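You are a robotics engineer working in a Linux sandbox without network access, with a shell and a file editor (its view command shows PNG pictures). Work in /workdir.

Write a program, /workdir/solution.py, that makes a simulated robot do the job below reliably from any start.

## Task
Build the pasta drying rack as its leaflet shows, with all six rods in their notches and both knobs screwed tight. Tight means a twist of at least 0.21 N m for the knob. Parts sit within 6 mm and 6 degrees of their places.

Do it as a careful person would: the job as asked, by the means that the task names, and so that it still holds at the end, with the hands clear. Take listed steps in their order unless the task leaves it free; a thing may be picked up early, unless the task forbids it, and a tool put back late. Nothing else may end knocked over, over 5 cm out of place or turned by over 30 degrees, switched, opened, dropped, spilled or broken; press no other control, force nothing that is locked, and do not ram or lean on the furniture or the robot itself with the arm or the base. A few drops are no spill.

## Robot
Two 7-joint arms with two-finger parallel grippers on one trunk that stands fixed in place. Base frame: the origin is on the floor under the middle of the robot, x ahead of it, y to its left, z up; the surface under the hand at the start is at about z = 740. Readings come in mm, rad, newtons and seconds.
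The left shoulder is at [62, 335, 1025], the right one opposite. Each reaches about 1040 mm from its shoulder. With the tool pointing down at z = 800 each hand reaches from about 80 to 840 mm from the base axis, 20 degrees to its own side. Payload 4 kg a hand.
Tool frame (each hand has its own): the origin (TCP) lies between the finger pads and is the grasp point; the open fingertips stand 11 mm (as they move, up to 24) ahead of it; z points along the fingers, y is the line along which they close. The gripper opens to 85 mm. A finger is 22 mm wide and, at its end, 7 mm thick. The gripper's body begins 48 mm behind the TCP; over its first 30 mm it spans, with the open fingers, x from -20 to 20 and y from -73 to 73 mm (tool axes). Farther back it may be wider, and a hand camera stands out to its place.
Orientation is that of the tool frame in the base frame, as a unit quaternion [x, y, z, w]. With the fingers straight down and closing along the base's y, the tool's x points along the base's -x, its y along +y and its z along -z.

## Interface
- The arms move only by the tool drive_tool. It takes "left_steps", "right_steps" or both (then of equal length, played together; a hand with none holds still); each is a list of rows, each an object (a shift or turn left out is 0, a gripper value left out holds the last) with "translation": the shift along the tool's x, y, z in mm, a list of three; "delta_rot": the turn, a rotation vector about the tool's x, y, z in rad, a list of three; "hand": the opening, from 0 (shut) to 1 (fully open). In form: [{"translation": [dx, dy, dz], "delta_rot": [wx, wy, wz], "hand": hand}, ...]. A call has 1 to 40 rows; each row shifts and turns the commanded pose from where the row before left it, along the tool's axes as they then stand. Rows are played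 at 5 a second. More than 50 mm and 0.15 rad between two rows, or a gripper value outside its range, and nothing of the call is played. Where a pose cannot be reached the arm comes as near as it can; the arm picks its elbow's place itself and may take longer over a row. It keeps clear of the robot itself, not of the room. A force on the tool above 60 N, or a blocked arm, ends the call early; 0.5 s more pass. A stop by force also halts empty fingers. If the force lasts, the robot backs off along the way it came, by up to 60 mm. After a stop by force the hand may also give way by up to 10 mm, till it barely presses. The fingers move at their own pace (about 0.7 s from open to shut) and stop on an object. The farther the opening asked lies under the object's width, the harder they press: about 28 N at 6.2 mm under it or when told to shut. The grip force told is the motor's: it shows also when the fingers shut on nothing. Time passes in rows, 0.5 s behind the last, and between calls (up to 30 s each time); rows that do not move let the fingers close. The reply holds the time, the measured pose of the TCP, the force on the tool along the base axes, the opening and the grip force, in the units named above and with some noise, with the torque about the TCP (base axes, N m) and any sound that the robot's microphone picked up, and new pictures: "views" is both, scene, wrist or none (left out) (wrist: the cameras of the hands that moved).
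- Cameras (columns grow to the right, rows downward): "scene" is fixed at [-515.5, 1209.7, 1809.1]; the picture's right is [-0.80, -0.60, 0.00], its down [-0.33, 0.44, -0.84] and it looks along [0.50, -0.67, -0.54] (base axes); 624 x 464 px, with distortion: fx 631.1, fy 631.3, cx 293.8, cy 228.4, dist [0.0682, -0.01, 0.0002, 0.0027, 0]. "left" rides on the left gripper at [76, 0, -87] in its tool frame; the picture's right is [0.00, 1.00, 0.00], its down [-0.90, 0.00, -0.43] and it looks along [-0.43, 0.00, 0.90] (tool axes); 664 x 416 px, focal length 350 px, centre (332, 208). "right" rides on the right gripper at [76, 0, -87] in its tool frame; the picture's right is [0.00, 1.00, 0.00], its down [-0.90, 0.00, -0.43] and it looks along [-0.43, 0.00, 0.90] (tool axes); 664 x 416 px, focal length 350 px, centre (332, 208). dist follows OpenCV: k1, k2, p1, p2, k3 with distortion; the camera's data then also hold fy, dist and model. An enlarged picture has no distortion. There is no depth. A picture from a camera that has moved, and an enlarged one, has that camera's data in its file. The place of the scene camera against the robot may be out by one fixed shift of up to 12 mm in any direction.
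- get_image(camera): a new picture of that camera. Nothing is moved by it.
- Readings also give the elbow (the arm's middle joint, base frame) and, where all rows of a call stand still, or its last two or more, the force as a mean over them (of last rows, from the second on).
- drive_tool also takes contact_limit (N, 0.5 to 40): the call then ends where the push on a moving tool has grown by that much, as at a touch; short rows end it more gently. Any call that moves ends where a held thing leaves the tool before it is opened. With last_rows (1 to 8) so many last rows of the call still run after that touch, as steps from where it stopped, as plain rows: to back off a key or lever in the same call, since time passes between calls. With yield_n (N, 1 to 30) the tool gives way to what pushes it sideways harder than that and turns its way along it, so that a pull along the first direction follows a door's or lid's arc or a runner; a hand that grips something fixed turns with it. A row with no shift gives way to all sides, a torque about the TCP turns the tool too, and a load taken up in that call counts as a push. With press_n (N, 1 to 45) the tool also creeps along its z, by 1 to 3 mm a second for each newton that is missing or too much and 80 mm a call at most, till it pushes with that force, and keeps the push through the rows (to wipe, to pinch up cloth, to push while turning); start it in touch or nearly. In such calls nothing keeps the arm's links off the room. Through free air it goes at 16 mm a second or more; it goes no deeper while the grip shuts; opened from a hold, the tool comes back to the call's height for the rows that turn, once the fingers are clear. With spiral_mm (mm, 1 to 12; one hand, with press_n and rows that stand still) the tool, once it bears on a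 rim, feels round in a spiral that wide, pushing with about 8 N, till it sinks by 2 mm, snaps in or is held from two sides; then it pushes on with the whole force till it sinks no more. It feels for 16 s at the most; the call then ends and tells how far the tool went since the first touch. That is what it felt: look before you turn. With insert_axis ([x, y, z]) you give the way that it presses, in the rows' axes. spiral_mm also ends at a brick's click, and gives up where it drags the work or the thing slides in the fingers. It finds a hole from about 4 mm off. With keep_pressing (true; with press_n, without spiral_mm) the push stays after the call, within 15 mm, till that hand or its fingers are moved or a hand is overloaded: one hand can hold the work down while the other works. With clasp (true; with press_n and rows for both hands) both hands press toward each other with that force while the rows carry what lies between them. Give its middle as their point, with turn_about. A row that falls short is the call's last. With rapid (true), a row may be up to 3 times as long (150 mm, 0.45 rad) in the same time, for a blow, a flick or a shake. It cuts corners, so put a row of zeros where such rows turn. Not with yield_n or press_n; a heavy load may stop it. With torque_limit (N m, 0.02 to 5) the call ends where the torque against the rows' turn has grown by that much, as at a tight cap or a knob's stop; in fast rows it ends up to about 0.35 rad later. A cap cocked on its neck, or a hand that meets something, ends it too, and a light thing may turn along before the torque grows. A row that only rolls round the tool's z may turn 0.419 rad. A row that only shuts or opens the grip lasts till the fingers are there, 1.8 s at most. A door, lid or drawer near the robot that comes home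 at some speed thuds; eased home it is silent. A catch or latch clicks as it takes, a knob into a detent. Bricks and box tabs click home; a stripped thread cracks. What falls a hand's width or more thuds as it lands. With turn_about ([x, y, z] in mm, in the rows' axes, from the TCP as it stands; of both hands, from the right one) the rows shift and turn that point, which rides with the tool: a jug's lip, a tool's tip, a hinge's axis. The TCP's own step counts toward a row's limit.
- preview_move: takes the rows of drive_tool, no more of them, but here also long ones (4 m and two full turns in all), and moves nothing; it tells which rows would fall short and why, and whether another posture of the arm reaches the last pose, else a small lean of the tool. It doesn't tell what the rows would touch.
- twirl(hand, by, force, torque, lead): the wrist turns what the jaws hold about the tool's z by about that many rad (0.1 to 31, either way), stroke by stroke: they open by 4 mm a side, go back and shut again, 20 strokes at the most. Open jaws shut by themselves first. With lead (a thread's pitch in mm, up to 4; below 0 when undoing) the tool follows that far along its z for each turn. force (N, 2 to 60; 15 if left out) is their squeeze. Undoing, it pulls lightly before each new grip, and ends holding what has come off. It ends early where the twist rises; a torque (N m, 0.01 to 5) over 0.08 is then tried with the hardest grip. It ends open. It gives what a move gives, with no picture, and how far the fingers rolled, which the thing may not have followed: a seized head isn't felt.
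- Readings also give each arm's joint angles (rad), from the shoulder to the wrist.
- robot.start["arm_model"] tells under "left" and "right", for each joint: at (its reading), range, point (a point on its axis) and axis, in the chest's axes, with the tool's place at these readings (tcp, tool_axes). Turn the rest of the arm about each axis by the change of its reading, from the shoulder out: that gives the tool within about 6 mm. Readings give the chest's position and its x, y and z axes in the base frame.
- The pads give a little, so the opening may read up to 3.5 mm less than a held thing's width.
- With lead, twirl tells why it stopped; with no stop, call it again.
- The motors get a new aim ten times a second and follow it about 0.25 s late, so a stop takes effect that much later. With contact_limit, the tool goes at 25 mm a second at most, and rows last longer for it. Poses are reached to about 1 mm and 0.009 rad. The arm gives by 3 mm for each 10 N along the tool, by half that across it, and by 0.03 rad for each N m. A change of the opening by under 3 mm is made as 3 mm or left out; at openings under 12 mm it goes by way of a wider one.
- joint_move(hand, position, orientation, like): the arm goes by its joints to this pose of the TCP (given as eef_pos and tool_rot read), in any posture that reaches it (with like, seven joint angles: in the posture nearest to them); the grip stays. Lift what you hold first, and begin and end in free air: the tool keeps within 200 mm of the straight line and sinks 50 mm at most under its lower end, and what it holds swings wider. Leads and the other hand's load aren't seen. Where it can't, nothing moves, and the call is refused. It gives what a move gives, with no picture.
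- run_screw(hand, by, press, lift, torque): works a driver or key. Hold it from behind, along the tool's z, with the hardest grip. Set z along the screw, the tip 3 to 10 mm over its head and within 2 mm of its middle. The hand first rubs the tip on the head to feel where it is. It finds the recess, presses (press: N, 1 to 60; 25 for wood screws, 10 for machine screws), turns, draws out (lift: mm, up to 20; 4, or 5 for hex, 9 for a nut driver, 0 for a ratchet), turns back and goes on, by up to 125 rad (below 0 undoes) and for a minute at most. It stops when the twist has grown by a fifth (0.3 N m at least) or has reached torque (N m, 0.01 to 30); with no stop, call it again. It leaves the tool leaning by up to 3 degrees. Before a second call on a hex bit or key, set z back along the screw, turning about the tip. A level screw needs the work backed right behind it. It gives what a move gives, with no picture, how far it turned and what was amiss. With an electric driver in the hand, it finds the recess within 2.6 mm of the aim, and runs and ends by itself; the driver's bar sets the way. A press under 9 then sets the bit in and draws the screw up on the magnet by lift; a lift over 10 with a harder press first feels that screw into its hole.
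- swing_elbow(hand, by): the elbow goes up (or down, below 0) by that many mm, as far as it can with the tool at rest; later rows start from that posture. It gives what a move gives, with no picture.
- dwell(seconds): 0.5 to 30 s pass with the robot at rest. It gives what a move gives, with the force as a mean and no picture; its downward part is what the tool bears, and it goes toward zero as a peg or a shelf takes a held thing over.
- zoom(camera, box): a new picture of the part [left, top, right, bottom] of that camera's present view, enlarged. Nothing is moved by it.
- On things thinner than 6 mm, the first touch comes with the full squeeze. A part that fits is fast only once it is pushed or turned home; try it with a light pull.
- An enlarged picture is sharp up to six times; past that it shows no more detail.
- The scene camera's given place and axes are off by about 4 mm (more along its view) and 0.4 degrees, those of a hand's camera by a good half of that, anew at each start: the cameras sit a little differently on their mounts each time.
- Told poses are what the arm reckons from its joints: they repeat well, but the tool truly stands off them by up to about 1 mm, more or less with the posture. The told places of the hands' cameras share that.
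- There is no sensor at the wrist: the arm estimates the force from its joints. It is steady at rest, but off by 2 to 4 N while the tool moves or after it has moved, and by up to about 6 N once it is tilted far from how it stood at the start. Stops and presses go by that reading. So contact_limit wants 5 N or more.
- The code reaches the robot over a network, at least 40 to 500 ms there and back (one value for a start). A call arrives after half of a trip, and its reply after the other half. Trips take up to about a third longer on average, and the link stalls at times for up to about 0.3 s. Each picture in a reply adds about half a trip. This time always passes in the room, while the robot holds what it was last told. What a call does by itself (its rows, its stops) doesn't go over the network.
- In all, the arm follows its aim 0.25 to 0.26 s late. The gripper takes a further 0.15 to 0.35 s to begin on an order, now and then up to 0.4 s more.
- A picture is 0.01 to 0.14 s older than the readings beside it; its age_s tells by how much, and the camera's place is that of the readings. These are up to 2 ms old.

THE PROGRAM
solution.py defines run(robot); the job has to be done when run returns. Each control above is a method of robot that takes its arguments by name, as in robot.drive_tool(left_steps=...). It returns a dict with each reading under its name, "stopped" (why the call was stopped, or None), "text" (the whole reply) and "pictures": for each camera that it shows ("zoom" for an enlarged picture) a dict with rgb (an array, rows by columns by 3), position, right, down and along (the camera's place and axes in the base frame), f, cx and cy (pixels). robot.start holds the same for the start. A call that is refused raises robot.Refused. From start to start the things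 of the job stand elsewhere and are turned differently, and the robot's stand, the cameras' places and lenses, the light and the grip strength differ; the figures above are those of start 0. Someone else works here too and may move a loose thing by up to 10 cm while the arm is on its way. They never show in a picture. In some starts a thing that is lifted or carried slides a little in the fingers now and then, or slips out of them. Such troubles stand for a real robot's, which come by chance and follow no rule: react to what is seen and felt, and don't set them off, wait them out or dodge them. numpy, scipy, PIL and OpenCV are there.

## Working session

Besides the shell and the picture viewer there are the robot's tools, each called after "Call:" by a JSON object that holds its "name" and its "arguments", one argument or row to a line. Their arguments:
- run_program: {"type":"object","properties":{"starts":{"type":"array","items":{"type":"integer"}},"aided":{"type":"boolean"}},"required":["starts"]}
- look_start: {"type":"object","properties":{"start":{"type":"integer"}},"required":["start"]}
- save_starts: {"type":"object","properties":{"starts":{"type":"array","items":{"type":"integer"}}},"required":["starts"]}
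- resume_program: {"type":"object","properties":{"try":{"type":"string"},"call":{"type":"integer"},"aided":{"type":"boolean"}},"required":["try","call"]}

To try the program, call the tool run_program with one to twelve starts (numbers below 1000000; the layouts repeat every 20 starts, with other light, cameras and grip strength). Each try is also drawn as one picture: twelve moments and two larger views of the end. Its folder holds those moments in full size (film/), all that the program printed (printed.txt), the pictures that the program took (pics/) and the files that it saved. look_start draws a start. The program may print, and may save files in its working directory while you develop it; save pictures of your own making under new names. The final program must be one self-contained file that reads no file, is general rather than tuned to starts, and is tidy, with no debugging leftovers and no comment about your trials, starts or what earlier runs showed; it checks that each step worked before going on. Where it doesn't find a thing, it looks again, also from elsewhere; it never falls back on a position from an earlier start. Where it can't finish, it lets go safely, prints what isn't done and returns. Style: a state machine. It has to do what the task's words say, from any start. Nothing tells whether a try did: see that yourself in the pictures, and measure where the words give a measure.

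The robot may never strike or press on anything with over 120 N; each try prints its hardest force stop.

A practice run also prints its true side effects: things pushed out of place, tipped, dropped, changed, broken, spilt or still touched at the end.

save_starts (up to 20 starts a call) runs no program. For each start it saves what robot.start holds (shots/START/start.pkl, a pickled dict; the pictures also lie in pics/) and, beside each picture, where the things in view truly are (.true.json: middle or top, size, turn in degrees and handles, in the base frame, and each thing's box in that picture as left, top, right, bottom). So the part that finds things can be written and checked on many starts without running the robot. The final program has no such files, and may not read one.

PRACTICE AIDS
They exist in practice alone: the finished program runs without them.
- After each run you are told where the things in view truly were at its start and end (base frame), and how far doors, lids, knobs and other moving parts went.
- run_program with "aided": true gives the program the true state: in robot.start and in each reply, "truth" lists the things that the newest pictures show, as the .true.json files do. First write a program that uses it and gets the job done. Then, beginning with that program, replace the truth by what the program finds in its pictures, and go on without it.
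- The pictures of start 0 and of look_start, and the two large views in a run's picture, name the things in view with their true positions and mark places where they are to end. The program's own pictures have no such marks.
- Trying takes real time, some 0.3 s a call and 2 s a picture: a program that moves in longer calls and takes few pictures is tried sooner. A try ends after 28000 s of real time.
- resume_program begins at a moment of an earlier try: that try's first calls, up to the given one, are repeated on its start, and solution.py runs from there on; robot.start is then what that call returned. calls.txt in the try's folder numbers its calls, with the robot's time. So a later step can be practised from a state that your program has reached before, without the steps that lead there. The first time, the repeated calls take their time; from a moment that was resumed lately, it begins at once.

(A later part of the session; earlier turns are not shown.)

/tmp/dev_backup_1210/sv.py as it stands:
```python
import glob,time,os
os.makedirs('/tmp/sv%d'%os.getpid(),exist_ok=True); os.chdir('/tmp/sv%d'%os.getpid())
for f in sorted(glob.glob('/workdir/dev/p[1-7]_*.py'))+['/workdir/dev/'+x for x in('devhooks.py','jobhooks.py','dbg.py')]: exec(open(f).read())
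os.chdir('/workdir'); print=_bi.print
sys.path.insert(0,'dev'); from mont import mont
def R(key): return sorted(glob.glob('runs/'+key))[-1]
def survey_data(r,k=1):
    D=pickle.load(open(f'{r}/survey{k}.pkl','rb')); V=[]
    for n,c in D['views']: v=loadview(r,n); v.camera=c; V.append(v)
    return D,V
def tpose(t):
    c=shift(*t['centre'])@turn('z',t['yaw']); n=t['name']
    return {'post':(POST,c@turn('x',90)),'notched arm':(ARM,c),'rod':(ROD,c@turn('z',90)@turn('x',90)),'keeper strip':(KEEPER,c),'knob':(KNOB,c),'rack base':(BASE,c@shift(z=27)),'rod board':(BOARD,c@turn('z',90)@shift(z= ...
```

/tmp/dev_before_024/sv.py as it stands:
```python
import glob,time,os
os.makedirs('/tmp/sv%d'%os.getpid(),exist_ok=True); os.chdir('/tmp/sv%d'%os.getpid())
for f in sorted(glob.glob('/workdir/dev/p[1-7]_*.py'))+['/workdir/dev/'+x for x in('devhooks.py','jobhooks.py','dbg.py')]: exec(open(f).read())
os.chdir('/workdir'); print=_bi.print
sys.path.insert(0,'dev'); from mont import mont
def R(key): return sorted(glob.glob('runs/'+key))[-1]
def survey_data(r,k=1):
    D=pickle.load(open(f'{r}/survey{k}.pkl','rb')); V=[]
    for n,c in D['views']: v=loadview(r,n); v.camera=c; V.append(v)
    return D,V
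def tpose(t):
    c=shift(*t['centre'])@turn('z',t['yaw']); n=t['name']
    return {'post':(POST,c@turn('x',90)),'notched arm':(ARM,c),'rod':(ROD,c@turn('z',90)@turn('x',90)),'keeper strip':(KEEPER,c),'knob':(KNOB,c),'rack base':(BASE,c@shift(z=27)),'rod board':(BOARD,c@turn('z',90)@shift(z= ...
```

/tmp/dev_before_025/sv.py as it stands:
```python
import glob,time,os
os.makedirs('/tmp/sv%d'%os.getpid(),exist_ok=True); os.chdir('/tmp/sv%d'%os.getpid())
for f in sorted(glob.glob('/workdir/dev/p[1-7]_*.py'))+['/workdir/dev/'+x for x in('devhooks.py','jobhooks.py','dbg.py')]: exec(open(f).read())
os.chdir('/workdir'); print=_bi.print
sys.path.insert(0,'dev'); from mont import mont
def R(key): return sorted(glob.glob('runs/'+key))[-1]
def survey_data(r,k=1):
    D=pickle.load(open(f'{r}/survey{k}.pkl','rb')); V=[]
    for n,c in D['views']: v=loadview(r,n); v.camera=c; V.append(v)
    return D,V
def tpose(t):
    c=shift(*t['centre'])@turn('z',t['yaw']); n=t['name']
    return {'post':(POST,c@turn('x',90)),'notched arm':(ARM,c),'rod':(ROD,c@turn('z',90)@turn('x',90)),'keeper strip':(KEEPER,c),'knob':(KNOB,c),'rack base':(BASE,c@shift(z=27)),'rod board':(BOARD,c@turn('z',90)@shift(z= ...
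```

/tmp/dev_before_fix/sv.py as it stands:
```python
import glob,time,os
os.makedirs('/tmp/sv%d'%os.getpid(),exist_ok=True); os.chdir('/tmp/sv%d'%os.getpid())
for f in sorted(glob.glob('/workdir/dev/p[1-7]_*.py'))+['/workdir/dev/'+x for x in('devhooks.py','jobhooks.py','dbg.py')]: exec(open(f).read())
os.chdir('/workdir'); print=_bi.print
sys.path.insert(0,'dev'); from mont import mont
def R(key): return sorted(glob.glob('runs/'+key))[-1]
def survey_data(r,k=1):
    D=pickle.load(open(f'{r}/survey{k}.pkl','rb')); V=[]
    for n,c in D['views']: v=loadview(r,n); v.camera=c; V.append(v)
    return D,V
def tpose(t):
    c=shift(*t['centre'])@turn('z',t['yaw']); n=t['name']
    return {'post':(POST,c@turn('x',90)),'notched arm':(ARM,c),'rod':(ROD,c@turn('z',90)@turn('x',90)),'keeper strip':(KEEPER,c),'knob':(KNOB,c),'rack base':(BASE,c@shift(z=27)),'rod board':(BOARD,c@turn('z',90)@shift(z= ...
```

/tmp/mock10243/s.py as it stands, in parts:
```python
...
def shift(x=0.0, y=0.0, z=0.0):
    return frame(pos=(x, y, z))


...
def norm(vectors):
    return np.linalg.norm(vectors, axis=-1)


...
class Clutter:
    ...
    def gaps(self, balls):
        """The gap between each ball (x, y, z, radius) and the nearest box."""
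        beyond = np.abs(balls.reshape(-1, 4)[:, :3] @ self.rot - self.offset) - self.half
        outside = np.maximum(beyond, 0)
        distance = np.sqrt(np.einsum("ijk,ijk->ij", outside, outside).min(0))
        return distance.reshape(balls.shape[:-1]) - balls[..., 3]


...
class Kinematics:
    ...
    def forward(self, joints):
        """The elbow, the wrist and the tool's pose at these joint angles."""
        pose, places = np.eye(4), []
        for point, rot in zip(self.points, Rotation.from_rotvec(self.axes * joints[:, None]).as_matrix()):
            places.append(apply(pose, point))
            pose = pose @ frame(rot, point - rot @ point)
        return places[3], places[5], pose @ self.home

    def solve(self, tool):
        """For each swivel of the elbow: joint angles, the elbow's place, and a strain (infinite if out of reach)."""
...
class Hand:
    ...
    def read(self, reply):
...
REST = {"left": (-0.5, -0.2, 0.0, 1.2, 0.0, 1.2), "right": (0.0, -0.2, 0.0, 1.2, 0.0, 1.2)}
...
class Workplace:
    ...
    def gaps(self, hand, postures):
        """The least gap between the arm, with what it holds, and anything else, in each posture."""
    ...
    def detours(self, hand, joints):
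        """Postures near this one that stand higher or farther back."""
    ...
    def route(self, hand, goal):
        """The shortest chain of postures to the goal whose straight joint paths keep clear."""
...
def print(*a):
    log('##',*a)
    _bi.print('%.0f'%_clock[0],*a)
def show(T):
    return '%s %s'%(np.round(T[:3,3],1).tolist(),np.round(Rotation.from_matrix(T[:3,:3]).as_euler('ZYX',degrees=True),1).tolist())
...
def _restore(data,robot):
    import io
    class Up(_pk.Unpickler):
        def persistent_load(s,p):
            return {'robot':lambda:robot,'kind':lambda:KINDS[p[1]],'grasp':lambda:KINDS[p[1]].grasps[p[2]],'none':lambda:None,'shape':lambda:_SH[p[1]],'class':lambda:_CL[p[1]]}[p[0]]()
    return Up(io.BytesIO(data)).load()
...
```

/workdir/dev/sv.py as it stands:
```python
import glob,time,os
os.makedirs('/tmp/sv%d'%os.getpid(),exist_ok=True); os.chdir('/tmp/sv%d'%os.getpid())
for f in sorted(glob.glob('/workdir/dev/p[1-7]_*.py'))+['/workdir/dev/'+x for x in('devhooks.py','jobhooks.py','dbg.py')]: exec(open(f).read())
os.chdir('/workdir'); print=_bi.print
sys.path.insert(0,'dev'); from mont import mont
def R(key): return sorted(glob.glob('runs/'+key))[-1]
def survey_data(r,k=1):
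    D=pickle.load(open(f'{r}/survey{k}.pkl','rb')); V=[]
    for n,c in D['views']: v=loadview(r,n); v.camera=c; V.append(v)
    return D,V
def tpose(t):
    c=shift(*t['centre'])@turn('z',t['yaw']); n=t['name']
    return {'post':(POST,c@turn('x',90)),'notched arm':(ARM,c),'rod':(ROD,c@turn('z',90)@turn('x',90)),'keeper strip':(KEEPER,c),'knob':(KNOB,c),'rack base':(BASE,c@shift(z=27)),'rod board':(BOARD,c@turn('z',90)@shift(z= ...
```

Call:
{"name": "run_program", "arguments": {
  "starts": [109,111,113,114,115,116,117,118,120,123,124,126]
}}

```text
start 109: the program ran to its end; ended at 2316 s after 1151 calls; force stops 0; side effects: none; picture: runs/025_start109/film.png
truly, at the start (base frame, mm): rack base middle [399.0, 81.0, 767.0], turned -166.0 degrees; post middle [446.0, 305.0, 764.0], turned 90.0 degrees; notched arm middle [449.0, 435.0, 761.0], turned -90.0 degrees; keeper strip middle [484.0, -207.0, 763.0], turned 179.0 degrees; post middle [446.0, 367.0, 764.0], turned 90.0 degrees; notched arm middle [459.0, 547.0, 759.0], turned 72.0 degrees; keeper strip middle [529.0, -208.0, 763.0], turned 179.0 degrees; rod middle [255.0, -205.0, 764.0], turned -91.0 degrees; rod middle [292.0, -205.0, 764.0], turned -91.0 degrees; rod middle [329.0, -205.0, 764.0], turned -91.0 degrees; rod middle [366.0, -206.0, 764.0], turned -91.0 degrees; rod middle [403.0, -206.0, 764.0], turned -91.0 degrees; rod middle [440.0, -207.0, 764.0], turned -91.0 degrees; knob middle [256.0, 500.0, 760.0], turned -132.0 degrees; knob middle [296.0, 251.0, 755.0], turned 3.0 degrees; pasta rack leaflet middle [694.0, 45.0, 873.0], turned -87.0 degrees
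truly, at the end (base frame, mm): rack base middle [405.0, 94.0, 767.0], turned -153.0 degrees; post middle [304.0, 41.0, 870.0], turned -153.0 degrees; notched arm middle [305.0, 42.0, 949.0], turned 28.0 degrees; keeper strip middle [507.0, 146.0, 965.0], turned 28.0 degrees; post middle [507.0, 146.0, 870.0], turned 28.0 degrees; notched arm middle [507.0, 146.0, 949.0], turned -152.0 degrees; keeper strip middle [305.0, 42.0, 965.0], turned -152.0 degrees; rod middle [419.0, 69.0, 953.0], turned 27.0 degrees; rod middle [436.0, 40.0, 953.0], turned 27.0 degrees; rod middle [452.0, 10.0, 953.0], turned 27.0 degrees; rod middle [361.0, 179.0, 953.0], turned 27.0 degrees; rod middle [377.0, 149.0, 953.0], turned 27.0 degrees; rod middle [393.0, 119.0, 953.0], turned -153.0 degrees; knob middle [507.0, 146.0, 980.0], turned 139.0 degrees; knob middle [305.0, 42.0, 980.0], turned 7.0 degrees
1007 PICK: the keeper strip slipped out of the right hand
1702 LAY_DOWN: the knob slipped out of the left hand
1963 SCREW: the left hand was stopped in turning: the grip shut on nothing
2316 The rack is built and both knobs are tight.

start 111: the program ran to its end; ended at 1640 s after 938 calls; force stops 0; side effects: none; picture: runs/025_start111/film.png
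truly, at the start (base frame, mm): rack base middle [392.0, 199.0, 767.0], turned -13.0 degrees; post middle [443.0, 367.0, 764.0], turned 90.0 degrees; notched arm middle [447.0, 497.0, 761.0], turned -90.0 degrees; keeper strip middle [488.0, -187.0, 763.0], turned -180.0 degrees; post middle [444.0, 429.0, 764.0], turned 90.0 degrees; notched arm middle [448.0, 561.0, 761.0], turned -90.0 degrees; keeper strip middle [533.0, -187.0, 763.0], turned -180.0 degrees; rod middle [259.0, -189.0, 764.0], turned -90.0 degrees; rod middle [296.0, -189.0, 764.0], turned -90.0 degrees; rod middle [333.0, -188.0, 764.0], turned -90.0 degrees; rod middle [370.0, -188.0, 764.0], turned -90.0 degrees; rod middle [407.0, -188.0, 764.0], turned -90.0 degrees; rod middle [444.0, -188.0, 764.0], turned -90.0 degrees; knob middle [231.0, 520.0, 755.0], turned 80.0 degrees; knob middle [253.0, 414.0, 760.0], turned 7.0 degrees; rod board middle [400.0, -188.0, 753.0], turned -90.0 degrees
truly, at the end (base frame, mm): rack base middle [392.0, 200.0, 767.0], turned -13.0 degrees; post middle [280.0, 227.0, 870.0], turned 168.0 degrees; notched arm middle [504.0, 174.0, 949.0], turned 168.0 degrees; keeper strip middle [504.0, 174.0, 965.0], turned -12.0 degrees; post middle [504.0, 174.0, 870.0], turned 167.0 degrees; notched arm middle [280.0, 227.0, 949.0], turned -11.0 degrees; keeper strip middle [280.0, 227.0, 965.0], turned 169.0 degrees; rod middle [397.0, 228.0, 953.0], turned -13.0 degrees; rod middle [386.0, 174.0, 953.0], turned -13.0 degrees; rod middle [373.0, 107.0, 953.0], turned -13.0 degrees; rod middle [412.0, 295.0, 953.0], turned -13.0 degrees; rod middle [404.0, 262.0, 953.0], turned -13.0 degrees; rod middle [380.0, 140.0, 953.0], turned 167.0 degrees; knob middle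 [504.0, 174.0, 980.0], turned 143.0 degrees; knob middle [280.0, 227.0, 980.0], turned -36.0 degrees
1640 The rack is built and both knobs are tight.

start 113: the program ran to its end; ended at 1875 s after 1019 calls; force stops 0; side effects: none; picture: runs/025_start113/film.png
truly, at the start (base frame, mm): rack base middle [404.0, 86.0, 767.0], turned -110.0 degrees; post middle [437.0, 329.0, 764.0], turned 92.0 degrees; notched arm middle [436.0, 459.0, 761.0], turned -88.0 degrees; keeper strip middle [495.0, -244.0, 763.0], turned 175.0 degrees; post middle [435.0, 391.0, 764.0], turned 92.0 degrees; notched arm middle [433.0, 523.0, 761.0], turned -88.0 degrees; keeper strip middle [540.0, -248.0, 763.0], turned 175.0 degrees; rod middle [267.0, -223.0, 764.0], turned -95.0 degrees; rod middle [304.0, -226.0, 764.0], turned -95.0 degrees; rod middle [341.0, -230.0, 764.0], turned -95.0 degrees; rod middle [378.0, -233.0, 764.0], turned -95.0 degrees; rod middle [415.0, -237.0, 764.0], turned -95.0 degrees; rod middle [451.0, -240.0, 764.0], turned -95.0 degrees; knob middle [280.0, 521.0, 760.0], turned -60.0 degrees; knob middle [257.0, 402.0, 760.0], turned 136.0 degrees; rod board middle [408.0, -236.0, 753.0], turned -95.0 degrees
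truly, at the end (base frame, mm): rack base middle [403.0, 86.0, 767.0], turned -110.0 degrees; post middle [443.0, 194.0, 870.0], turned -110.0 degrees; notched arm middle [364.0, -21.0, 949.0], turned 71.0 degrees; keeper strip middle [364.0, -21.0, 965.0], turned 71.0 degrees; post middle [364.0, -21.0, 870.0], turned 70.0 degrees; notched arm middle [443.0, 194.0, 949.0], turned -109.0 degrees; keeper strip middle [443.0, 194.0, 965.0], turned -110.0 degrees; rod middle [377.0, 95.0, 953.0], turned -110.0 degrees; rod middle [430.0, 77.0, 953.0], turned -110.0 degrees; rod middle [462.0, 66.0, 953.0], turned 70.0 degrees; rod middle [494.0, 56.0, 953.0], turned 70.0 degrees; rod middle [313.0, 119.0, 953.0], turned 70.0 degrees; rod middle [345.0, 107.0, 953.0], turned 70.0 degrees; knob middle [443.0, 193.0, 980.0], turned 4.0 degrees; knob middle [364.0, -21.0, 980.0], turned 4.0 degrees
1328 PICK: the fingers missed the knob
1425 CHOOSE: no knob is in sight that can be gripped and brought to its place
1875 The rack is built and both knobs are tight.

start 114: the program ran to its end; ended at 2359 s after 1198 calls; force stops 0; side effects: none; picture: runs/025_start114/film.png
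truly, at the start (base frame, mm): rack base middle [378.0, 98.0, 767.0], turned -178.0 degrees; post middle [422.0, 343.0, 764.0], turned 89.0 degrees; notched arm middle [375.0, 469.0, 761.0], turned -80.0 degrees; keeper strip middle [491.0, -177.0, 763.0], turned 177.0 degrees; post middle [424.0, 405.0, 764.0], turned 89.0 degrees; notched arm middle [430.0, 537.0, 761.0], turned -91.0 degrees; keeper strip middle [536.0, -179.0, 763.0], turned 177.0 degrees; rod middle [262.0, -166.0, 764.0], turned -93.0 degrees; rod middle [299.0, -168.0, 764.0], turned -93.0 degrees; rod middle [336.0, -170.0, 764.0], turned -93.0 degrees; rod middle [373.0, -172.0, 764.0], turned -93.0 degrees; rod middle [410.0, -173.0, 764.0], turned -93.0 degrees; rod middle [447.0, -175.0, 764.0], turned -93.0 degrees; knob middle [280.0, 319.0, 760.0], turned -5.0 degrees; knob middle [261.0, 560.0, 760.0], turned -79.0 degrees; pasta rack leaflet middle [719.0, 105.0, 873.0], turned -95.0 degrees
truly, at the end (base frame, mm): rack base middle [377.0, 102.0, 767.0], turned -177.0 degrees; post middle [262.0, 95.0, 870.0], turned -177.0 degrees; notched arm middle [262.0, 95.0, 949.0], turned 3.0 degrees; keeper strip middle [262.0, 96.0, 965.0], turned 3.0 degrees; post middle [492.0, 108.0, 870.0], turned 4.0 degrees; notched arm middle [492.0, 108.0, 949.0], turned -175.0 degrees; keeper strip middle [492.0, 108.0, 965.0], turned 5.0 degrees; rod middle [382.0, 5.0, 953.0], turned -177.0 degrees; rod middle [370.0, 197.0, 953.0], turned -177.0 degrees; rod middle [372.0, 163.0, 953.0], turned -177.0 degrees; rod middle [382.0, 39.0, 953.0], turned -177.0 degrees; rod middle [380.0, 73.0, 953.0], turned 3.0 degrees; rod middle [376.0, 129.0, 953.0], turned -177.0 degrees; knob middle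 [262.0, 95.0, 980.0], turned -20.0 degrees; knob middle [492.0, 108.0, 980.0], turned -154.0 degrees
752 PICK: the fingers met something on their way to the notched arm
1978 ALIGN: the knob slipped out of the left hand
2359 The rack is built and both knobs are tight.

start 115: the program ran to its end; ended at 1668 s after 850 calls; force stops 0; side effects: none; picture: runs/025_start115/film.png
truly, at the start (base frame, mm): rack base middle [395.0, 171.0, 767.0], turned -16.0 degrees; post middle [446.0, 355.0, 764.0], turned 90.0 degrees; notched arm middle [449.0, 485.0, 761.0], turned -90.0 degrees; keeper strip middle [492.0, -157.0, 763.0], turned -176.0 degrees; post middle [446.0, 417.0, 764.0], turned 90.0 degrees; notched arm middle [449.0, 549.0, 761.0], turned -90.0 degrees; keeper strip middle [537.0, -154.0, 763.0], turned -176.0 degrees; rod middle [263.0, -171.0, 764.0], turned -86.0 degrees; rod middle [300.0, -169.0, 764.0], turned -86.0 degrees; rod middle [337.0, -166.0, 764.0], turned -86.0 degrees; rod middle [374.0, -164.0, 764.0], turned -86.0 degrees; rod middle [411.0, -162.0, 764.0], turned -86.0 degrees; rod middle [448.0, -160.0, 764.0], turned -86.0 degrees; knob middle [301.0, 550.0, 760.0], turned -45.0 degrees; knob middle [290.0, 461.0, 760.0], turned -149.0 degrees; rod board middle [404.0, -162.0, 753.0], turned -86.0 degrees
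truly, at the end (base frame, mm): rack base middle [395.0, 170.0, 767.0], turned -17.0 degrees; post middle [505.0, 138.0, 870.0], turned 164.0 degrees; notched arm middle [505.0, 138.0, 949.0], turned 165.0 degrees; keeper strip middle [505.0, 138.0, 965.0], turned -15.0 degrees; post middle [284.0, 203.0, 870.0], turned 164.0 degrees; notched arm middle [284.0, 203.0, 949.0], turned -15.0 degrees; keeper strip middle [283.0, 203.0, 965.0], turned -15.0 degrees; rod middle [368.0, 78.0, 953.0], turned -17.0 degrees; rod middle [420.0, 263.0, 953.0], turned -16.0 degrees; rod middle [409.0, 231.0, 953.0], turned -16.0 degrees; rod middle [380.0, 110.0, 953.0], turned -16.0 degrees; rod middle [401.0, 198.0, 953.0], turned -16.0 degrees; rod middle [387.0, 144.0, 953.0], turned 164.0 degrees; knob middle [505.0, 138.0, 980.0], turned -38.0 degrees; knob middle [283.0, 203.0, 980.0], turned 8.0 degrees
1668 The rack is built and both knobs are tight.

start 116: the program ran to its end; ended at 2097 s after 991 calls; force stops 0; side effects: none; picture: runs/025_start116/film.png
truly, at the start (base frame, mm): rack base middle [405.0, 135.0, 767.0], turned -150.0 degrees; post middle [446.0, 355.0, 764.0], turned 90.0 degrees; notched arm middle [343.0, 569.0, 761.0], turned -1.0 degrees; keeper strip middle [494.0, -163.0, 763.0], turned 179.0 degrees; post middle [446.0, 417.0, 764.0], turned 90.0 degrees; notched arm middle [527.0, 597.0, 758.0], turned 98.0 degrees; keeper strip middle [539.0, -164.0, 763.0], turned 179.0 degrees; rod middle [265.0, -161.0, 764.0], turned -91.0 degrees; rod middle [302.0, -161.0, 764.0], turned -91.0 degrees; rod middle [339.0, -162.0, 764.0], turned -91.0 degrees; rod middle [376.0, -162.0, 764.0], turned -91.0 degrees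; rod middle [413.0, -162.0, 764.0], turned -91.0 degrees; rod middle [450.0, -163.0, 764.0], turned -91.0 degrees; knob middle [508.0, 519.0, 760.0], turned -132.0 degrees; knob middle [495.0, 463.0, 760.0], turned 14.0 degrees; rod board middle [406.0, -162.0, 753.0], turned -91.0 degrees
truly, at the end (base frame, mm): rack base middle [405.0, 135.0, 767.0], turned -150.0 degrees; post middle [306.0, 77.0, 870.0], turned -149.0 degrees; notched arm middle [306.0, 77.0, 949.0], turned 32.0 degrees; keeper strip middle [306.0, 77.0, 965.0], turned -148.0 degrees; post middle [505.0, 194.0, 870.0], turned 30.0 degrees; notched arm middle [505.0, 194.0, 949.0], turned -149.0 degrees; keeper strip middle [505.0, 194.0, 965.0], turned -149.0 degrees; rod middle [372.0, 187.0, 953.0], turned -150.0 degrees; rod middle [437.0, 82.0, 953.0], turned 30.0 degrees; rod middle [355.0, 217.0, 953.0], turned -150.0 degrees; rod middle [456.0, 54.0, 953.0], turned 30.0 degrees; rod middle [420.0, 111.0, 953.0], turned -150.0 degrees; rod middle [390.0, 158.0, 953.0], turned -150.0 degrees; knob middle [306.0, 77.0, 980.0], turned 8.0 degrees; knob middle [505.0, 194.0, 980.0], turned 7.0 degrees
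1553 PICK: the fingers missed the knob
1673 CHOOSE: no knob is in sight that can be gripped and brought to its place
2097 The rack is built and both knobs are tight.

start 117: the program ran to its end; ended at 1643 s after 952 calls; force stops 0; side effects: none; picture: runs/025_start117/film.png
truly, at the start (base frame, mm): rack base middle [411.0, 36.0, 767.0], turned -92.0 degrees; post middle [440.0, 248.0, 764.0], turned 93.0 degrees; notched arm middle [436.0, 378.0, 761.0], turned -87.0 degrees; keeper strip middle [507.0, -255.0, 763.0], turned -180.0 degrees; post middle [436.0, 310.0, 764.0], turned 93.0 degrees; notched arm middle [445.0, 474.0, 761.0], turned -101.0 degrees; keeper strip middle [552.0, -255.0, 763.0], turned -180.0 degrees; rod middle [278.0, -255.0, 764.0], turned -90.0 degrees; rod middle [315.0, -255.0, 764.0], turned -90.0 degrees; rod middle [352.0, -255.0, 764.0], turned -90.0 degrees; rod middle [389.0, -255.0, 764.0], turned -90.0 degrees; rod middle [426.0, -255.0, 764.0], turned -90.0 degrees; rod middle [463.0, -255.0, 764.0], turned -90.0 degrees; knob middle [282.0, 367.0, 760.0], turned -41.0 degrees; knob middle [282.0, 449.0, 760.0], turned 143.0 degrees; pasta rack leaflet middle [735.0, 75.0, 873.0], turned -85.0 degrees
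truly, at the end (base frame, mm): rack base middle [411.0, 36.0, 767.0], turned -92.0 degrees; post middle [407.0, -79.0, 870.0], turned 88.0 degrees; notched arm middle [415.0, 151.0, 949.0], turned -90.0 degrees; keeper strip middle [407.0, -79.0, 965.0], turned 89.0 degrees; post middle [415.0, 151.0, 870.0], turned -91.0 degrees; notched arm middle [407.0, -79.0, 949.0], turned 89.0 degrees; keeper strip middle [415.0, 151.0, 965.0], turned -90.0 degrees; rod middle [439.0, 36.0, 953.0], turned -92.0 degrees; rod middle [383.0, 37.0, 953.0], turned 88.0 degrees; rod middle [473.0, 35.0, 953.0], turned -92.0 degrees; rod middle [507.0, 33.0, 953.0], turned -92.0 degrees; rod middle [315.0, 37.0, 953.0], turned -92.0 degrees; rod middle [349.0, 37.0, 953.0], turned 88.0 degrees; knob middle [415.0, 151.0, 980.0], turned -160.0 degrees; knob middle [407.0, -79.0, 980.0], turned 65.0 degrees
1643 The rack is built and both knobs are tight.

start 118: the program ran to its end; ended at 1962 s after 1065 calls; force stops 0; side effects: none; picture: runs/025_start118/film.png
truly, at the start (base frame, mm): rack base middle [478.0, 165.0, 767.0], turned 0.0 degrees; post middle [546.0, 305.0, 764.0], turned 90.0 degrees; notched arm middle [428.0, 426.0, 761.0], turned 88.0 degrees; keeper strip middle [616.0, -269.0, 763.0], turned 180.0 degrees; post middle [546.0, 367.0, 764.0], turned 90.0 degrees; notched arm middle [549.0, 499.0, 761.0], turned -90.0 degrees; keeper strip middle [661.0, -270.0, 763.0], turned 180.0 degrees; rod middle [387.0, -267.0, 764.0], turned -90.0 degrees; rod middle [424.0, -268.0, 764.0], turned -90.0 degrees; rod middle [461.0, -268.0, 764.0], turned -90.0 degrees; rod middle [498.0, -268.0, 764.0], turned -90.0 degrees; rod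 middle [535.0, -269.0, 764.0], turned -90.0 degrees; rod middle [572.0, -269.0, 764.0], turned -90.0 degrees; knob middle [332.0, 492.0, 755.0], turned -84.0 degrees; knob middle [371.0, 296.0, 760.0], turned -150.0 degrees; rod board middle [528.0, -269.0, 753.0], turned -90.0 degrees
truly, at the end (base frame, mm): rack base middle [477.0, 165.0, 767.0], turned 1.0 degrees; post middle [362.0, 164.0, 870.0], turned -178.0 degrees; notched arm middle [362.0, 164.0, 949.0], turned 2.0 degrees; keeper strip middle [362.0, 164.0, 965.0], turned 2.0 degrees; post middle [592.0, 167.0, 870.0], turned 1.0 degrees; notched arm middle [592.0, 167.0, 949.0], turned -179.0 degrees; keeper strip middle [592.0, 167.0, 965.0], turned 1.0 degrees; rod middle [475.0, 193.0, 953.0], turned 1.0 degrees; rod middle [477.0, 137.0, 953.0], turned 1.0 degrees; rod middle [478.0, 103.0, 953.0], turned 1.0 degrees; rod middle [476.0, 227.0, 953.0], turned -179.0 degrees; rod middle [476.0, 261.0, 953.0], turned 1.0 degrees; rod middle [480.0, 69.0, 953.0], turned 1.0 degrees; knob middle [362.0, 164.0, 980.0], turned 158.0 degrees; knob middle [592.0, 167.0, 980.0], turned 111.0 degrees
206 PICK: the fingers met something on their way to the post
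1962 The rack is built and both knobs are tight.

start 120: the program ran to its end; ended at 1945 s after 1017 calls; force stops 0; side effects: none; picture: runs/025_start120/film.png
truly, at the start (base frame, mm): rack base middle [403.0, 39.0, 767.0], turned -166.0 degrees; post middle [446.0, 255.0, 764.0], turned 90.0 degrees; notched arm middle [449.0, 385.0, 761.0], turned -90.0 degrees; keeper strip middle [497.0, -256.0, 763.0], turned 177.0 degrees; post middle [446.0, 317.0, 764.0], turned 90.0 degrees; notched arm middle [435.0, 463.0, 761.0], turned 71.0 degrees; keeper strip middle [542.0, -258.0, 763.0], turned 177.0 degrees; rod middle [268.0, -246.0, 764.0], turned -93.0 degrees; rod middle [305.0, -247.0, 764.0], turned -93.0 degrees; rod middle [342.0, -249.0, 764.0], turned -93.0 degrees; rod middle [379.0, -251.0, 764.0], turned -93.0 degrees; rod middle [416.0, -253.0, 764.0], turned -93.0 degrees; rod middle [453.0, -254.0, 764.0], turned -93.0 degrees; knob middle [265.0, 431.0, 760.0], turned -77.0 degrees; knob middle [245.0, 215.0, 752.0], turned 122.0 degrees; rod board middle [409.0, -252.0, 753.0], turned -93.0 degrees
truly, at the end (base frame, mm): rack base middle [403.0, 40.0, 767.0], turned -166.0 degrees; post middle [515.0, 68.0, 870.0], turned 15.0 degrees; notched arm middle [292.0, 12.0, 949.0], turned 15.0 degrees; keeper strip middle [292.0, 11.0, 965.0], turned 15.0 degrees; post middle [292.0, 11.0, 870.0], turned -166.0 degrees; notched arm middle [515.0, 68.0, 949.0], turned -163.0 degrees; keeper strip middle [515.0, 68.0, 965.0], turned 16.0 degrees; rod middle [419.0, -20.0, 953.0], turned -166.0 degrees; rod middle [387.0, 99.0, 953.0], turned -166.0 degrees; rod middle [396.0, 67.0, 953.0], turned 14.0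 degrees; rod middle [426.0, -54.0, 953.0], turned -166.0 degrees; rod middle [377.0, 132.0, 953.0], turned 14.0 degrees; rod middle [409.0, 12.0, 953.0], turned -166.0 degrees; knob middle [515.0, 68.0, 980.0], turned 37.0 degrees; knob middle [292.0, 11.0, 980.0], turned -54.0 degrees
1945 The rack is built and both knobs are tight.

start 123: the program ran to its end; ended at 2119 s after 946 calls; force stops 0; side effects: none; picture: runs/025_start123/film.png
truly, at the start (base frame, mm): rack base middle [436.0, 143.0, 767.0], turned -84.0 degrees; post middle [446.0, 355.0, 764.0], turned 90.0 degrees; notched arm middle [449.0, 485.0, 761.0], turned -90.0 degrees; keeper strip middle [501.0, -165.0, 763.0], turned 179.0 degrees; post middle [446.0, 417.0, 764.0], turned 90.0 degrees; notched arm middle [240.0, 556.0, 757.0], turned -174.0 degrees; keeper strip middle [546.0, -165.0, 763.0], turned 179.0 degrees; rod middle [272.0, -161.0, 764.0], turned -91.0 degrees; rod middle [309.0, -161.0, 764.0], turned -91.0 degrees; rod middle [346.0, -162.0, 764.0], turned -91.0 degrees; rod middle [383.0, -163.0, 764.0], turned -91.0 degrees; rod middle [420.0, -163.0, 764.0], turned -91.0 degrees; rod middle [457.0, -164.0, 764.0], turned -91.0 degrees; knob middle [283.0, 340.0, 760.0], turned 66.0 degrees; knob middle [520.0, 602.0, 755.0], turned 172.0 degrees; pasta rack leaflet middle [721.0, 177.0, 873.0], turned -89.0 degrees
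truly, at the end (base frame, mm): rack base middle [436.0, 143.0, 767.0], turned -84.0 degrees; post middle [424.0, 257.0, 870.0], turned -83.0 degrees; notched arm middle [448.0, 28.0, 949.0], turned 97.0 degrees; keeper strip middle [448.0, 28.0, 965.0], turned 97.0 degrees; post middle [448.0, 28.0, 870.0], turned 96.0 degrees; notched arm middle [424.0, 257.0, 949.0], turned -82.0 degrees; keeper strip middle [424.0, 257.0, 965.0], turned 98.0 degrees; rod middle [409.0, 140.0, 953.0], turned 96.0 degrees; rod middle [375.0, 135.0, 953.0], turned 96.0 degrees; rod middle [532.0, 153.0, 953.0], turned 96.0 degrees; rod middle [341.0, 130.0, 953.0], turned 96.0 degrees; rod middle [498.0, 151.0, 953.0], turned 96.0 degrees; rod middle [464.0, 147.0, 953.0], turned -84.0 degrees; knob middle [448.0, 28.0, 980.0], turned 72.0 degrees; knob middle [424.0, 257.0, 980.0], turned 28.0 degrees
394 PICK: the fingers missed the notched arm
2119 The rack is built and both knobs are tight.

start 124: the program ran to its end; ended at 1619 s after 972 calls; force stops 0; side effects: none; picture: runs/025_start124/film.png
truly, at the start (base frame, mm): rack base middle [386.0, 133.0, 767.0], turned 163.0 degrees; post middle [431.0, 362.0, 764.0], turned 88.0 degrees; notched arm middle [438.0, 492.0, 761.0], turned -92.0 degrees; keeper strip middle [506.0, -185.0, 763.0], turned 180.0 degrees; post middle [433.0, 424.0, 764.0], turned 88.0 degrees; notched arm middle [348.0, 594.0, 761.0], turned 92.0 degrees; keeper strip middle [551.0, -185.0, 763.0], turned 180.0 degrees; rod middle [277.0, -184.0, 764.0], turned -90.0 degrees; rod middle [314.0, -184.0, 764.0], turned -90.0 degrees; rod middle [351.0, -184.0, 764.0], turned -90.0 degrees; rod middle [388.0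, -184.0, 764.0], turned -90.0 degrees; rod middle [425.0, -184.0, 764.0], turned -90.0 degrees; rod middle [462.0, -184.0, 764.0], turned -90.0 degrees; knob middle [285.0, 399.0, 760.0], turned 25.0 degrees; knob middle [235.0, 311.0, 755.0], turned -170.0 degrees; pasta rack leaflet middle [742.0, 143.0, 873.0], turned -79.0 degrees
truly, at the end (base frame, mm): rack base middle [386.0, 133.0, 767.0], turned 163.0 degrees; post middle [496.0, 100.0, 870.0], turned -17.0 degrees; notched arm middle [495.0, 101.0, 949.0], turned 163.0 degrees; keeper strip middle [505.0, -185.0, 763.0], turned 180.0 degrees; post middle [276.0, 166.0, 870.0], turned 163.0 degrees; notched arm middle [276.0, 166.0, 949.0], turned -17.0 degrees; keeper strip middle [550.0, -185.0, 763.0], turned 180.0 degrees; rod middle [367.0, 74.0, 953.0], turned -17.0 degrees; rod middle [393.0, 160.0, 953.0], turned -17.0 degrees; rod middle [403.0, 193.0, 953.0], turned -17.0 degrees; rod middle [358.0, 41.0, 953.0], turned -17.0 degrees; rod middle [501.0, 37.0, 764.0], turned -40.0 degrees; rod middle [377.0, 106.0, 953.0], turned -17.0 degrees; knob middle [285.0, 399.0, 760.0], turned 25.0 degrees; knob middle [235.0, 311.0, 755.0], turned -170.0 degrees
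773 ALIGN: the rod slipped out of the left hand
906 ALIGN: no clear way for the right arm
1046 ALIGN: no clear way for the right arm
1180 ALIGN: no clear way for the right arm
1319 ALIGN: no clear way for the right arm
1457 ALIGN: no clear way for the right arm
1597 ALIGN: no clear way for the right arm
1619 Not done: rod (1), keeper strip (2), knob (2)

start 126: the program ran to its end; ended at 1822 s after 877 calls; force stops 0; side effects: none; picture: runs/025_start126/film.png
truly, at the start (base frame, mm): rack base middle [456.0, 164.0, 767.0], turned 29.0 degrees; post middle [496.0, 355.0, 764.0], turned 90.0 degrees; notched arm middle [499.0, 485.0, 761.0], turned -90.0 degrees; keeper strip middle [548.0, -167.0, 763.0], turned 177.0 degrees; post middle [496.0, 417.0, 764.0], turned 90.0 degrees; notched arm middle [503.0, 588.0, 761.0], turned -120.0 degrees; keeper strip middle [593.0, -169.0, 763.0], turned 177.0 degrees; rod middle [319.0, -155.0, 764.0], turned -93.0 degrees; rod middle [356.0, -157.0, 764.0], turned -93.0 degrees; rod middle [393.0, -159.0, 764.0], turned -93.0 degrees; rod middle [430.0, -161.0, 764.0], turned -93.0 degrees; rod middle [467.0, -163.0, 764.0], turned -93.0 degrees; rod middle [504.0, -164.0, 764.0], turned -93.0 degrees; knob middle [305.0, 606.0, 755.0], turned 8.0 degrees; knob middle [347.0, 483.0, 760.0], turned -34.0 degrees; rod board middle [460.0, -162.0, 753.0], turned -93.0 degrees
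truly, at the end (base frame, mm): rack base middle [456.0, 164.0, 767.0], turned 30.0 degrees; post middle [356.0, 107.0, 870.0], turned -150.0 degrees; notched arm middle [357.0, 107.0, 949.0], turned 31.0 degrees; keeper strip middle [357.0, 108.0, 965.0], turned 31.0 degrees; post middle [556.0, 221.0, 870.0], turned 29.0 degrees; notched arm middle [556.0, 221.0, 949.0], turned -149.0 degrees; keeper strip middle [556.0, 221.0, 965.0], turned -149.0 degrees; rod middle [487.0, 110.0, 953.0], turned 29.0 degrees; rod middle [441.0, 188.0, 953.0], turned 30.0 degrees; rod middle [470.0, 139.0, 953.0], turned -151.0 degrees; rod middle [505.0, 81.0, 953.0], turned 29.0 degrees; rod middle [409.0, 247.0, 953.0], turned -150.0 degrees; rod middle [425.0, 218.0, 953.0], turned -150.0 degrees; knob middle [357.0, 107.0, 980.0], turned 6.0 degrees; knob middle [556.0, 221.0, 980.0], turned -38.0 degrees
1822 The rack is built and both knobs are tight.
```

```bash
cd /workdir; grep -n "STATE\|##\|FOUND" runs/025_start124/log.txt | grep -v misfit | sed -n '/ 7[0-9][0-9]\./,$p' | cut -c1-230 | head -70
```

```text
59: 143.4 FOUND 59s 0 built; 0 trays; base [386.5, 132.9, 794.0] [163.3, 0.0, 0.0]
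76: 143.4 STATE choose call 61
77: 143.4 STATE approach call 61 post left tilt 39/50 [432.0, 423.9, 766.3] [88.3, -0.3, 89.9] -> [276.3, 166.0, 870.0] [163.3, 0.0, 0.0]
90: 188.0 STATE pick call 71
98: 201.4 STATE align call 82
117: 221.0 STATE insert call 95
125: 237.2 STATE check call 111
132: 240.8 STATE choose call 116
133: 240.8 STATE approach call 116 post left tilt 40/49 [432.4, 363.0, 766.2] [88.3, 0.6, 90.3] -> [497.7, 101.7, 870.4] [-16.5, -0.1, 0.0]
141: 257.6 STATE pick call 124
148: 270.6 STATE align call 135
167: 286.6 STATE insert call 148
174: 300.6 STATE check call 160
181: 304.2 STATE choose call 165
182: 304.2 STATE approach call 165 notched arm left tilt 0/0 [438.1, 492.2, 763.2] [-91.8, -0.7, 0.4] -> [497.3, 101.3, 949.8] [163.6, -0.1, 0.0]
187: 314.3 STATE pick call 172
195: 328.3 STATE align call 183
214: 343.3 STATE insert call 196
220: 360.9 STATE check call 213
228: 364.7 STATE choose call 218
229: 364.7 STATE approach call 218 notched arm left tilt 0/0 [347.5, 592.6, 761.8] [91.5, 0.9, -0.1] -> [273.1, 163.7, 949.6] [-16.4, 0.1, -0.0]
238: 383.9 STATE pick call 228
246: 401.7 STATE align call 243
265: 420.2 STATE insert call 256
273: 433.9 STATE check call 268
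281: 437.6 STATE choose call 273
282: 437.6 STATE approach call 273 rod right tilt 0/0 [462.6, -184.1, 766.7] [179.8, 0.0, 89.8] -> [379.5, 108.6, 954.0] [-105.6, -0.0, 89.9]
296: 465.1 STATE pick call 285
302: 481.1 STATE align call 300
316: 496.2 STATE insert call 312
320: 511.7 STATE check call 328
328: 515.4 STATE choose call 333
329: 515.4 STATE approach call 333 rod left tilt 0/0 [314.3, -183.5, 765.4] [180.0, 0.0, 90.5] -> [394.0, 159.6, 953.4] [-106.6, -0.0, 89.9]
340: 533.1 STATE pick call 343
346: 546.0 STATE align call 354
360: 561.0 STATE insert call 366
365: 577.7 STATE check call 383
372: 581.3 STATE choose call 388
373: 581.3 STATE approach call 388 rod left tilt 0/0 [276.9, -182.7, 764.4] [180.0, 0.0, 90.5] -> [368.1, 74.6, 954.3] [-106.4, -0.0, 89.9]
379: 590.6 STATE pick call 395
385: 603.2 STATE align call 406
399: 617.2 STATE insert call 418
404: 629.3 STATE check call 430
412: 633.0 STATE choose call 435
413: 633.0 STATE approach call 435 rod left tilt 0/0 [350.1, -182.8, 766.2] [179.9, 0.0, 90.0] -> [403.3, 194.2, 954.6] [-106.6, -0.0, 89.9]
420: 641.5 STATE pick call 441
426: 654.2 STATE align call 452
439: 668.5 STATE insert call 464
443: 683.8 STATE check call 480
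450: 687.5 STATE choose call 485
451: 687.5 STATE approach call 485 rod left tilt 0/0 [387.7, -183.2, 764.9] [-179.9, 0.0, 89.6] -> [358.5, 42.3, 953.7] [-106.6, -0.0, 89.9]
458: 697.9 STATE pick call 492
464: 710.4 STATE align call 503
476: 723.8 STATE insert call 514
481: 741.8 STATE check call 531
489: 745.5 STATE choose call 536
490: 745.5 STATE approach call 536 rod left tilt 0/0 [424.2, -183.3, 765.6] [180.0, -0.0, 89.9] -> [413.0, 226.9, 954.8] [-106.6, -0.0, 89.9]
495: 755.0 STATE pick call 543
500: 767.4 STATE align call 554
503: 772.7 ## ALIGN: the rod slipped out of the left hand
504: 772.7 STATE recover call 556
507: 774.9 STATE survey call 558
545: 844.0 FOUND 68s 9 built; 2 trays; base [386.5, 133.7, 794.0] [163.3, 0.0, 0.0]
553: 844.0 STATE choose call 596
554: 844.0 STATE approach call 596 rod right tilt 30/30 [503.1, 36.8, 763.8] [-131.1, 0.0, 89.2] -> [414.1, 225.6, 954.0] [73.3, 0.0, 90.0]
563: 893.2 STATE pick call 607
568: 905.6 STATE align call 618
569: 905.6 ## ALIGN: no clear way for the right arm
570: 905.6 STATE recover call 618
572: 908.4 STATE lay_down call 620
```

View /workdir/runs/025_start124/film.png

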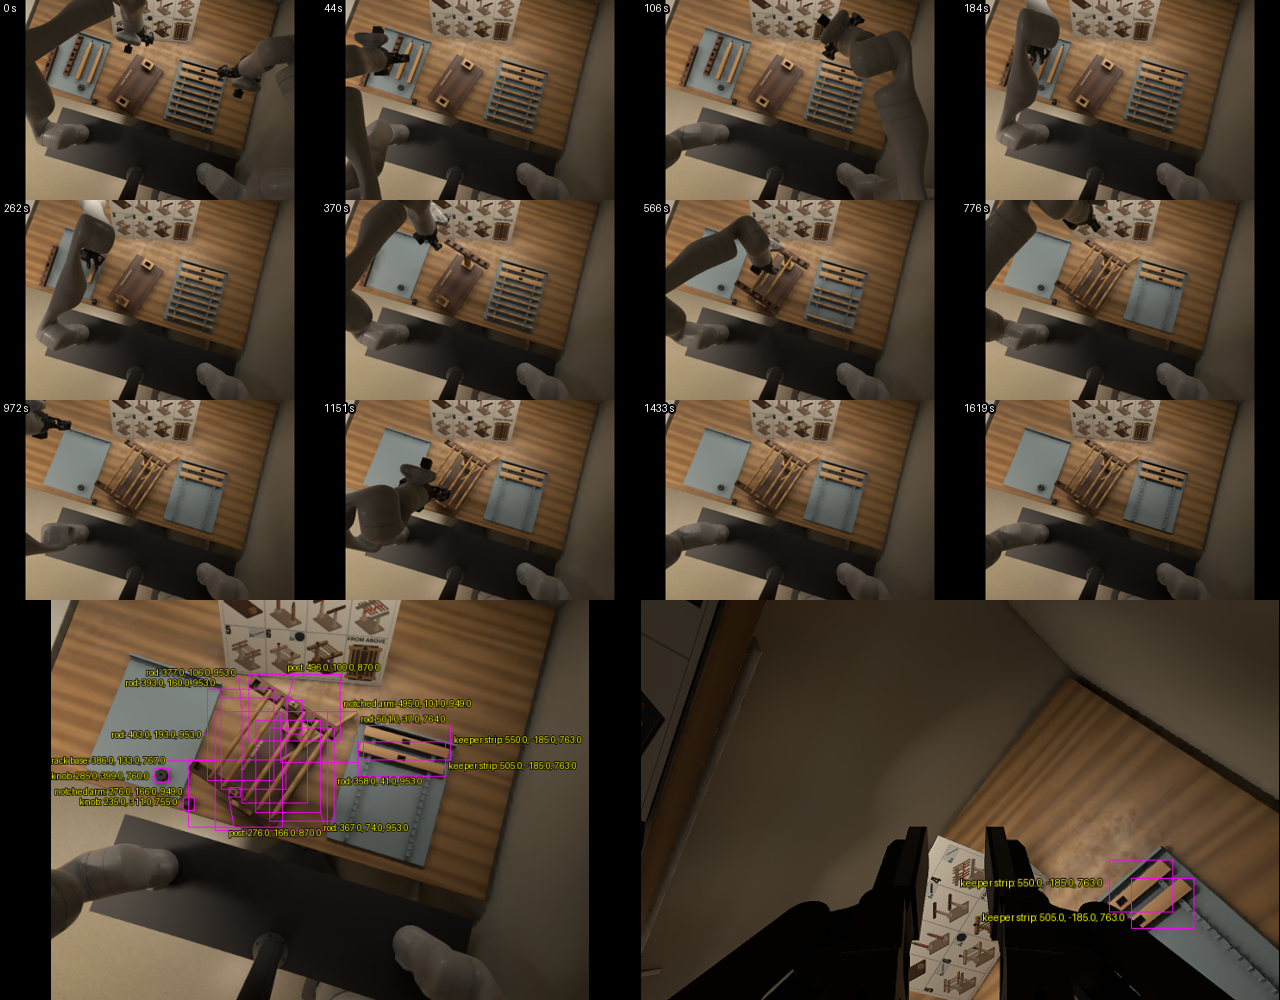

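```bash
cd /workdir && export OMP_NUM_THREADS=1 && cat > dev/t39.py <<'E'
exec(open('dev/sv.py').read())
r=R('025*124')
J=_restore(open(r+'/s0618_align.pkl','rb').read(),None); W=J.place; L,Rr=W.hands; P=J.plan
print('right',Rr.joints,show(Rr.tool),'trays',len(W.trays))
seat=W.seat(P.slot,P.put.pose)
for h in (70+45,70):
    tool=shift(z=h)@seat@P.put.grasp.tool
    o,_,s=Rr.arm.solve(tool); goal=o[np.argmin(np.where(np.isfinite(s),norm(o-P.put.joints),np.inf))]
    print('goal',goal,'ends',W.gaps(Rr,[Rr.joints,goal]))
    t=time.time()
    try: print([ (Rr.arm.forward(q)[2][:3,3].round().tolist(),q.round(2).tolist()) for q in W.route(Rr,goal)])
    except Blocked as e: print(e)
    print('%.1fs'%(time.time()-t))
tall=np.r_[REST['right'],Rr.joints[6]]
for d in W.detours(Rr,Rr.joints):
    print(d,Rr.arm.forward(d)[2][:3,3].round(),W.gaps(Rr,np.linspace(Rr.joints,d,8)).round(),W.gaps(Rr,np.linspace(d,tall,12)).round())
print('ins')
tall=np.r_[REST['right'],goal[6]]
for d in W.detours(Rr,goal):
    print(d,Rr.arm.forward(d)[2][:3,3].round(),W.gaps(Rr,np.linspace(goal,d,8)).round(),W.gaps(Rr,np.linspace(d,tall,12)).round())
E
python3 dev/t39.py 2>&1 | cut -c1-260
```

```text
right [ 0.42  0.96 -0.01  1.07 -0.47  1.37 -0.98] [511.6, 27.8, 855.1] [-40.44, 29.98, 179.57] trays 2
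goal [1.3  0.9  0.2  0.46 0.37 1.73 1.74] ends [ 23.05 100.4 ]
no clear way for the right arm
0.2s
goal [1.32 0.87 0.21 0.66 0.36 1.58 1.67] ends [23.05 55.41]
no clear way for the right arm
0.2s
[ 0.42  0.96 -0.01  1.07 -0.47  1.37 -0.98] [512.  28. 855.] [23. 23. 23. 23. 23. 23. 23. 23.] [23. 17. 13. 15. 63. 69. 66. 65. 63. 58. 52. 33.]
[ 0.43  0.9  -0.    1.01 -0.47  1.49 -1.03] [511.  29. 915.] [23. 19. 16. 15. 14. 10.  7.  7.] [ 7. -0. -2. 38. 71. 68. 66. 64. 63. 58. 52. 33.]
[ 0.34  0.86 -0.22  0.88 -0.32  1.62 -1.19] [510.  28. 987.] [23. 15. 13.  7.  6. -0. -6. -1.] [-1. 25. 51. 71. 69. 67. 65. 64. 61. 57. 55. 33.]
[ 0.3   0.86 -0.42  0.64 -0.2   1.82 -1.35] [ 508.   27. 1069.] [23. 13.  5. -2. -6. 21. 47. 73.] [73. 75. 73. 70. 68. 66. 65. 64. 61. 57. 56. 33.]
[ 0.27  0.96 -0.2   0.71 -0.3   1.72 -1.13] [560. -13. 969.] [23. 22. 19. 19. 18. 16.  0. -6.] [-6. 11. 46. 71. 68. 67. 65. 64. 61. 58. 52. 33.]
[ 0.42  0.67 -0.01  1.07 -0.47  1.37 -0.98] [ 535.   38. 1027.] [23. 17. 12.  6.  1. -6.  3. 13.] [13. 36. 68. 71. 69. 66. 65. 63. 59. 56. 52. 33.]
[ 0.42  0.36 -0.01  1.07 -0.47  1.37 -0.98] [ 511.   27. 1200.] [23. 12.  1.  3. 35. 77. 75. 72.] [72. 70. 68. 67. 65. 64. 62. 58. 55. 55. 51. 33.]
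[ 0.42  0.96 -0.01  0.47 -0.47  1.37 -0.98] [ 690.  107. 1047.] [23. -6. -1. 28. 22. 28. 49. 34.] [34. 38. 37. 31. 46. 67. 66. 65. 63. 58. 52. 33.]
[ 0.42  0.67 -0.01  0.27 -0.47  1.37 -0.98] [ 661.   93. 1360.] [23. -6. -2. 35. 70. 49. 49. 61.] [61. 64. 72. 71. 69. 66. 65. 63. 59. 56. 51. 33.]
[ 0.42  0.36 -0.01  0.67 -0.47  1.37 -0.98] [ 559.   49. 1376.] [23. -6. -6. 48. 79. 77. 75. 72.] [72. 70. 68. 67. 65. 64. 62. 58. 55. 55. 51. 33.]
ins
[1.32 0.87 0.21 0.66 0.36 1.58 1.67] [ 402.  231. 1043.] [55. 55. 55. 55. 55. 55. 55. 55.] [ 55.  90. 101.  94.  87.  80.  74.  68.  64.  57.  53.  24.]
[1.29 0.92 0.19 0.35 0.38 1.8  1.77] [ 401.  233. 1101.] [ 55.  64.  72.  81.  89.  97. 105. 101.] [101. 110. 103.  95.  88.  81.  74.  69.  65.  58.  53.  24.]
[1.32 0.57 0.21 0.66 0.36 1.58 1.67] [ 394.  199. 1228.] [55. 83. 99. 87. 78. 71. 66. 64.] [64. 88. 89. 83. 77. 73. 68. 65. 60. 52. 51. 24.]
[1.32 0.27 0.21 0.66 0.36 1.58 1.67] [ 372.  115. 1394.] [55. 99. 78. 66. 60. 61. 64. 69.] [69. 78. 74. 71. 68. 65. 62. 53. 47. 46. 50. 24.]
[1.32 0.27 0.21 0.26 0.36 1.58 1.67] [ 356.  103. 1563.] [55. 98. 78. 66. 56. 56. 58. 60.] [60. 78. 74. 71. 68. 65. 62. 53. 47. 46. 50. 24.]
```

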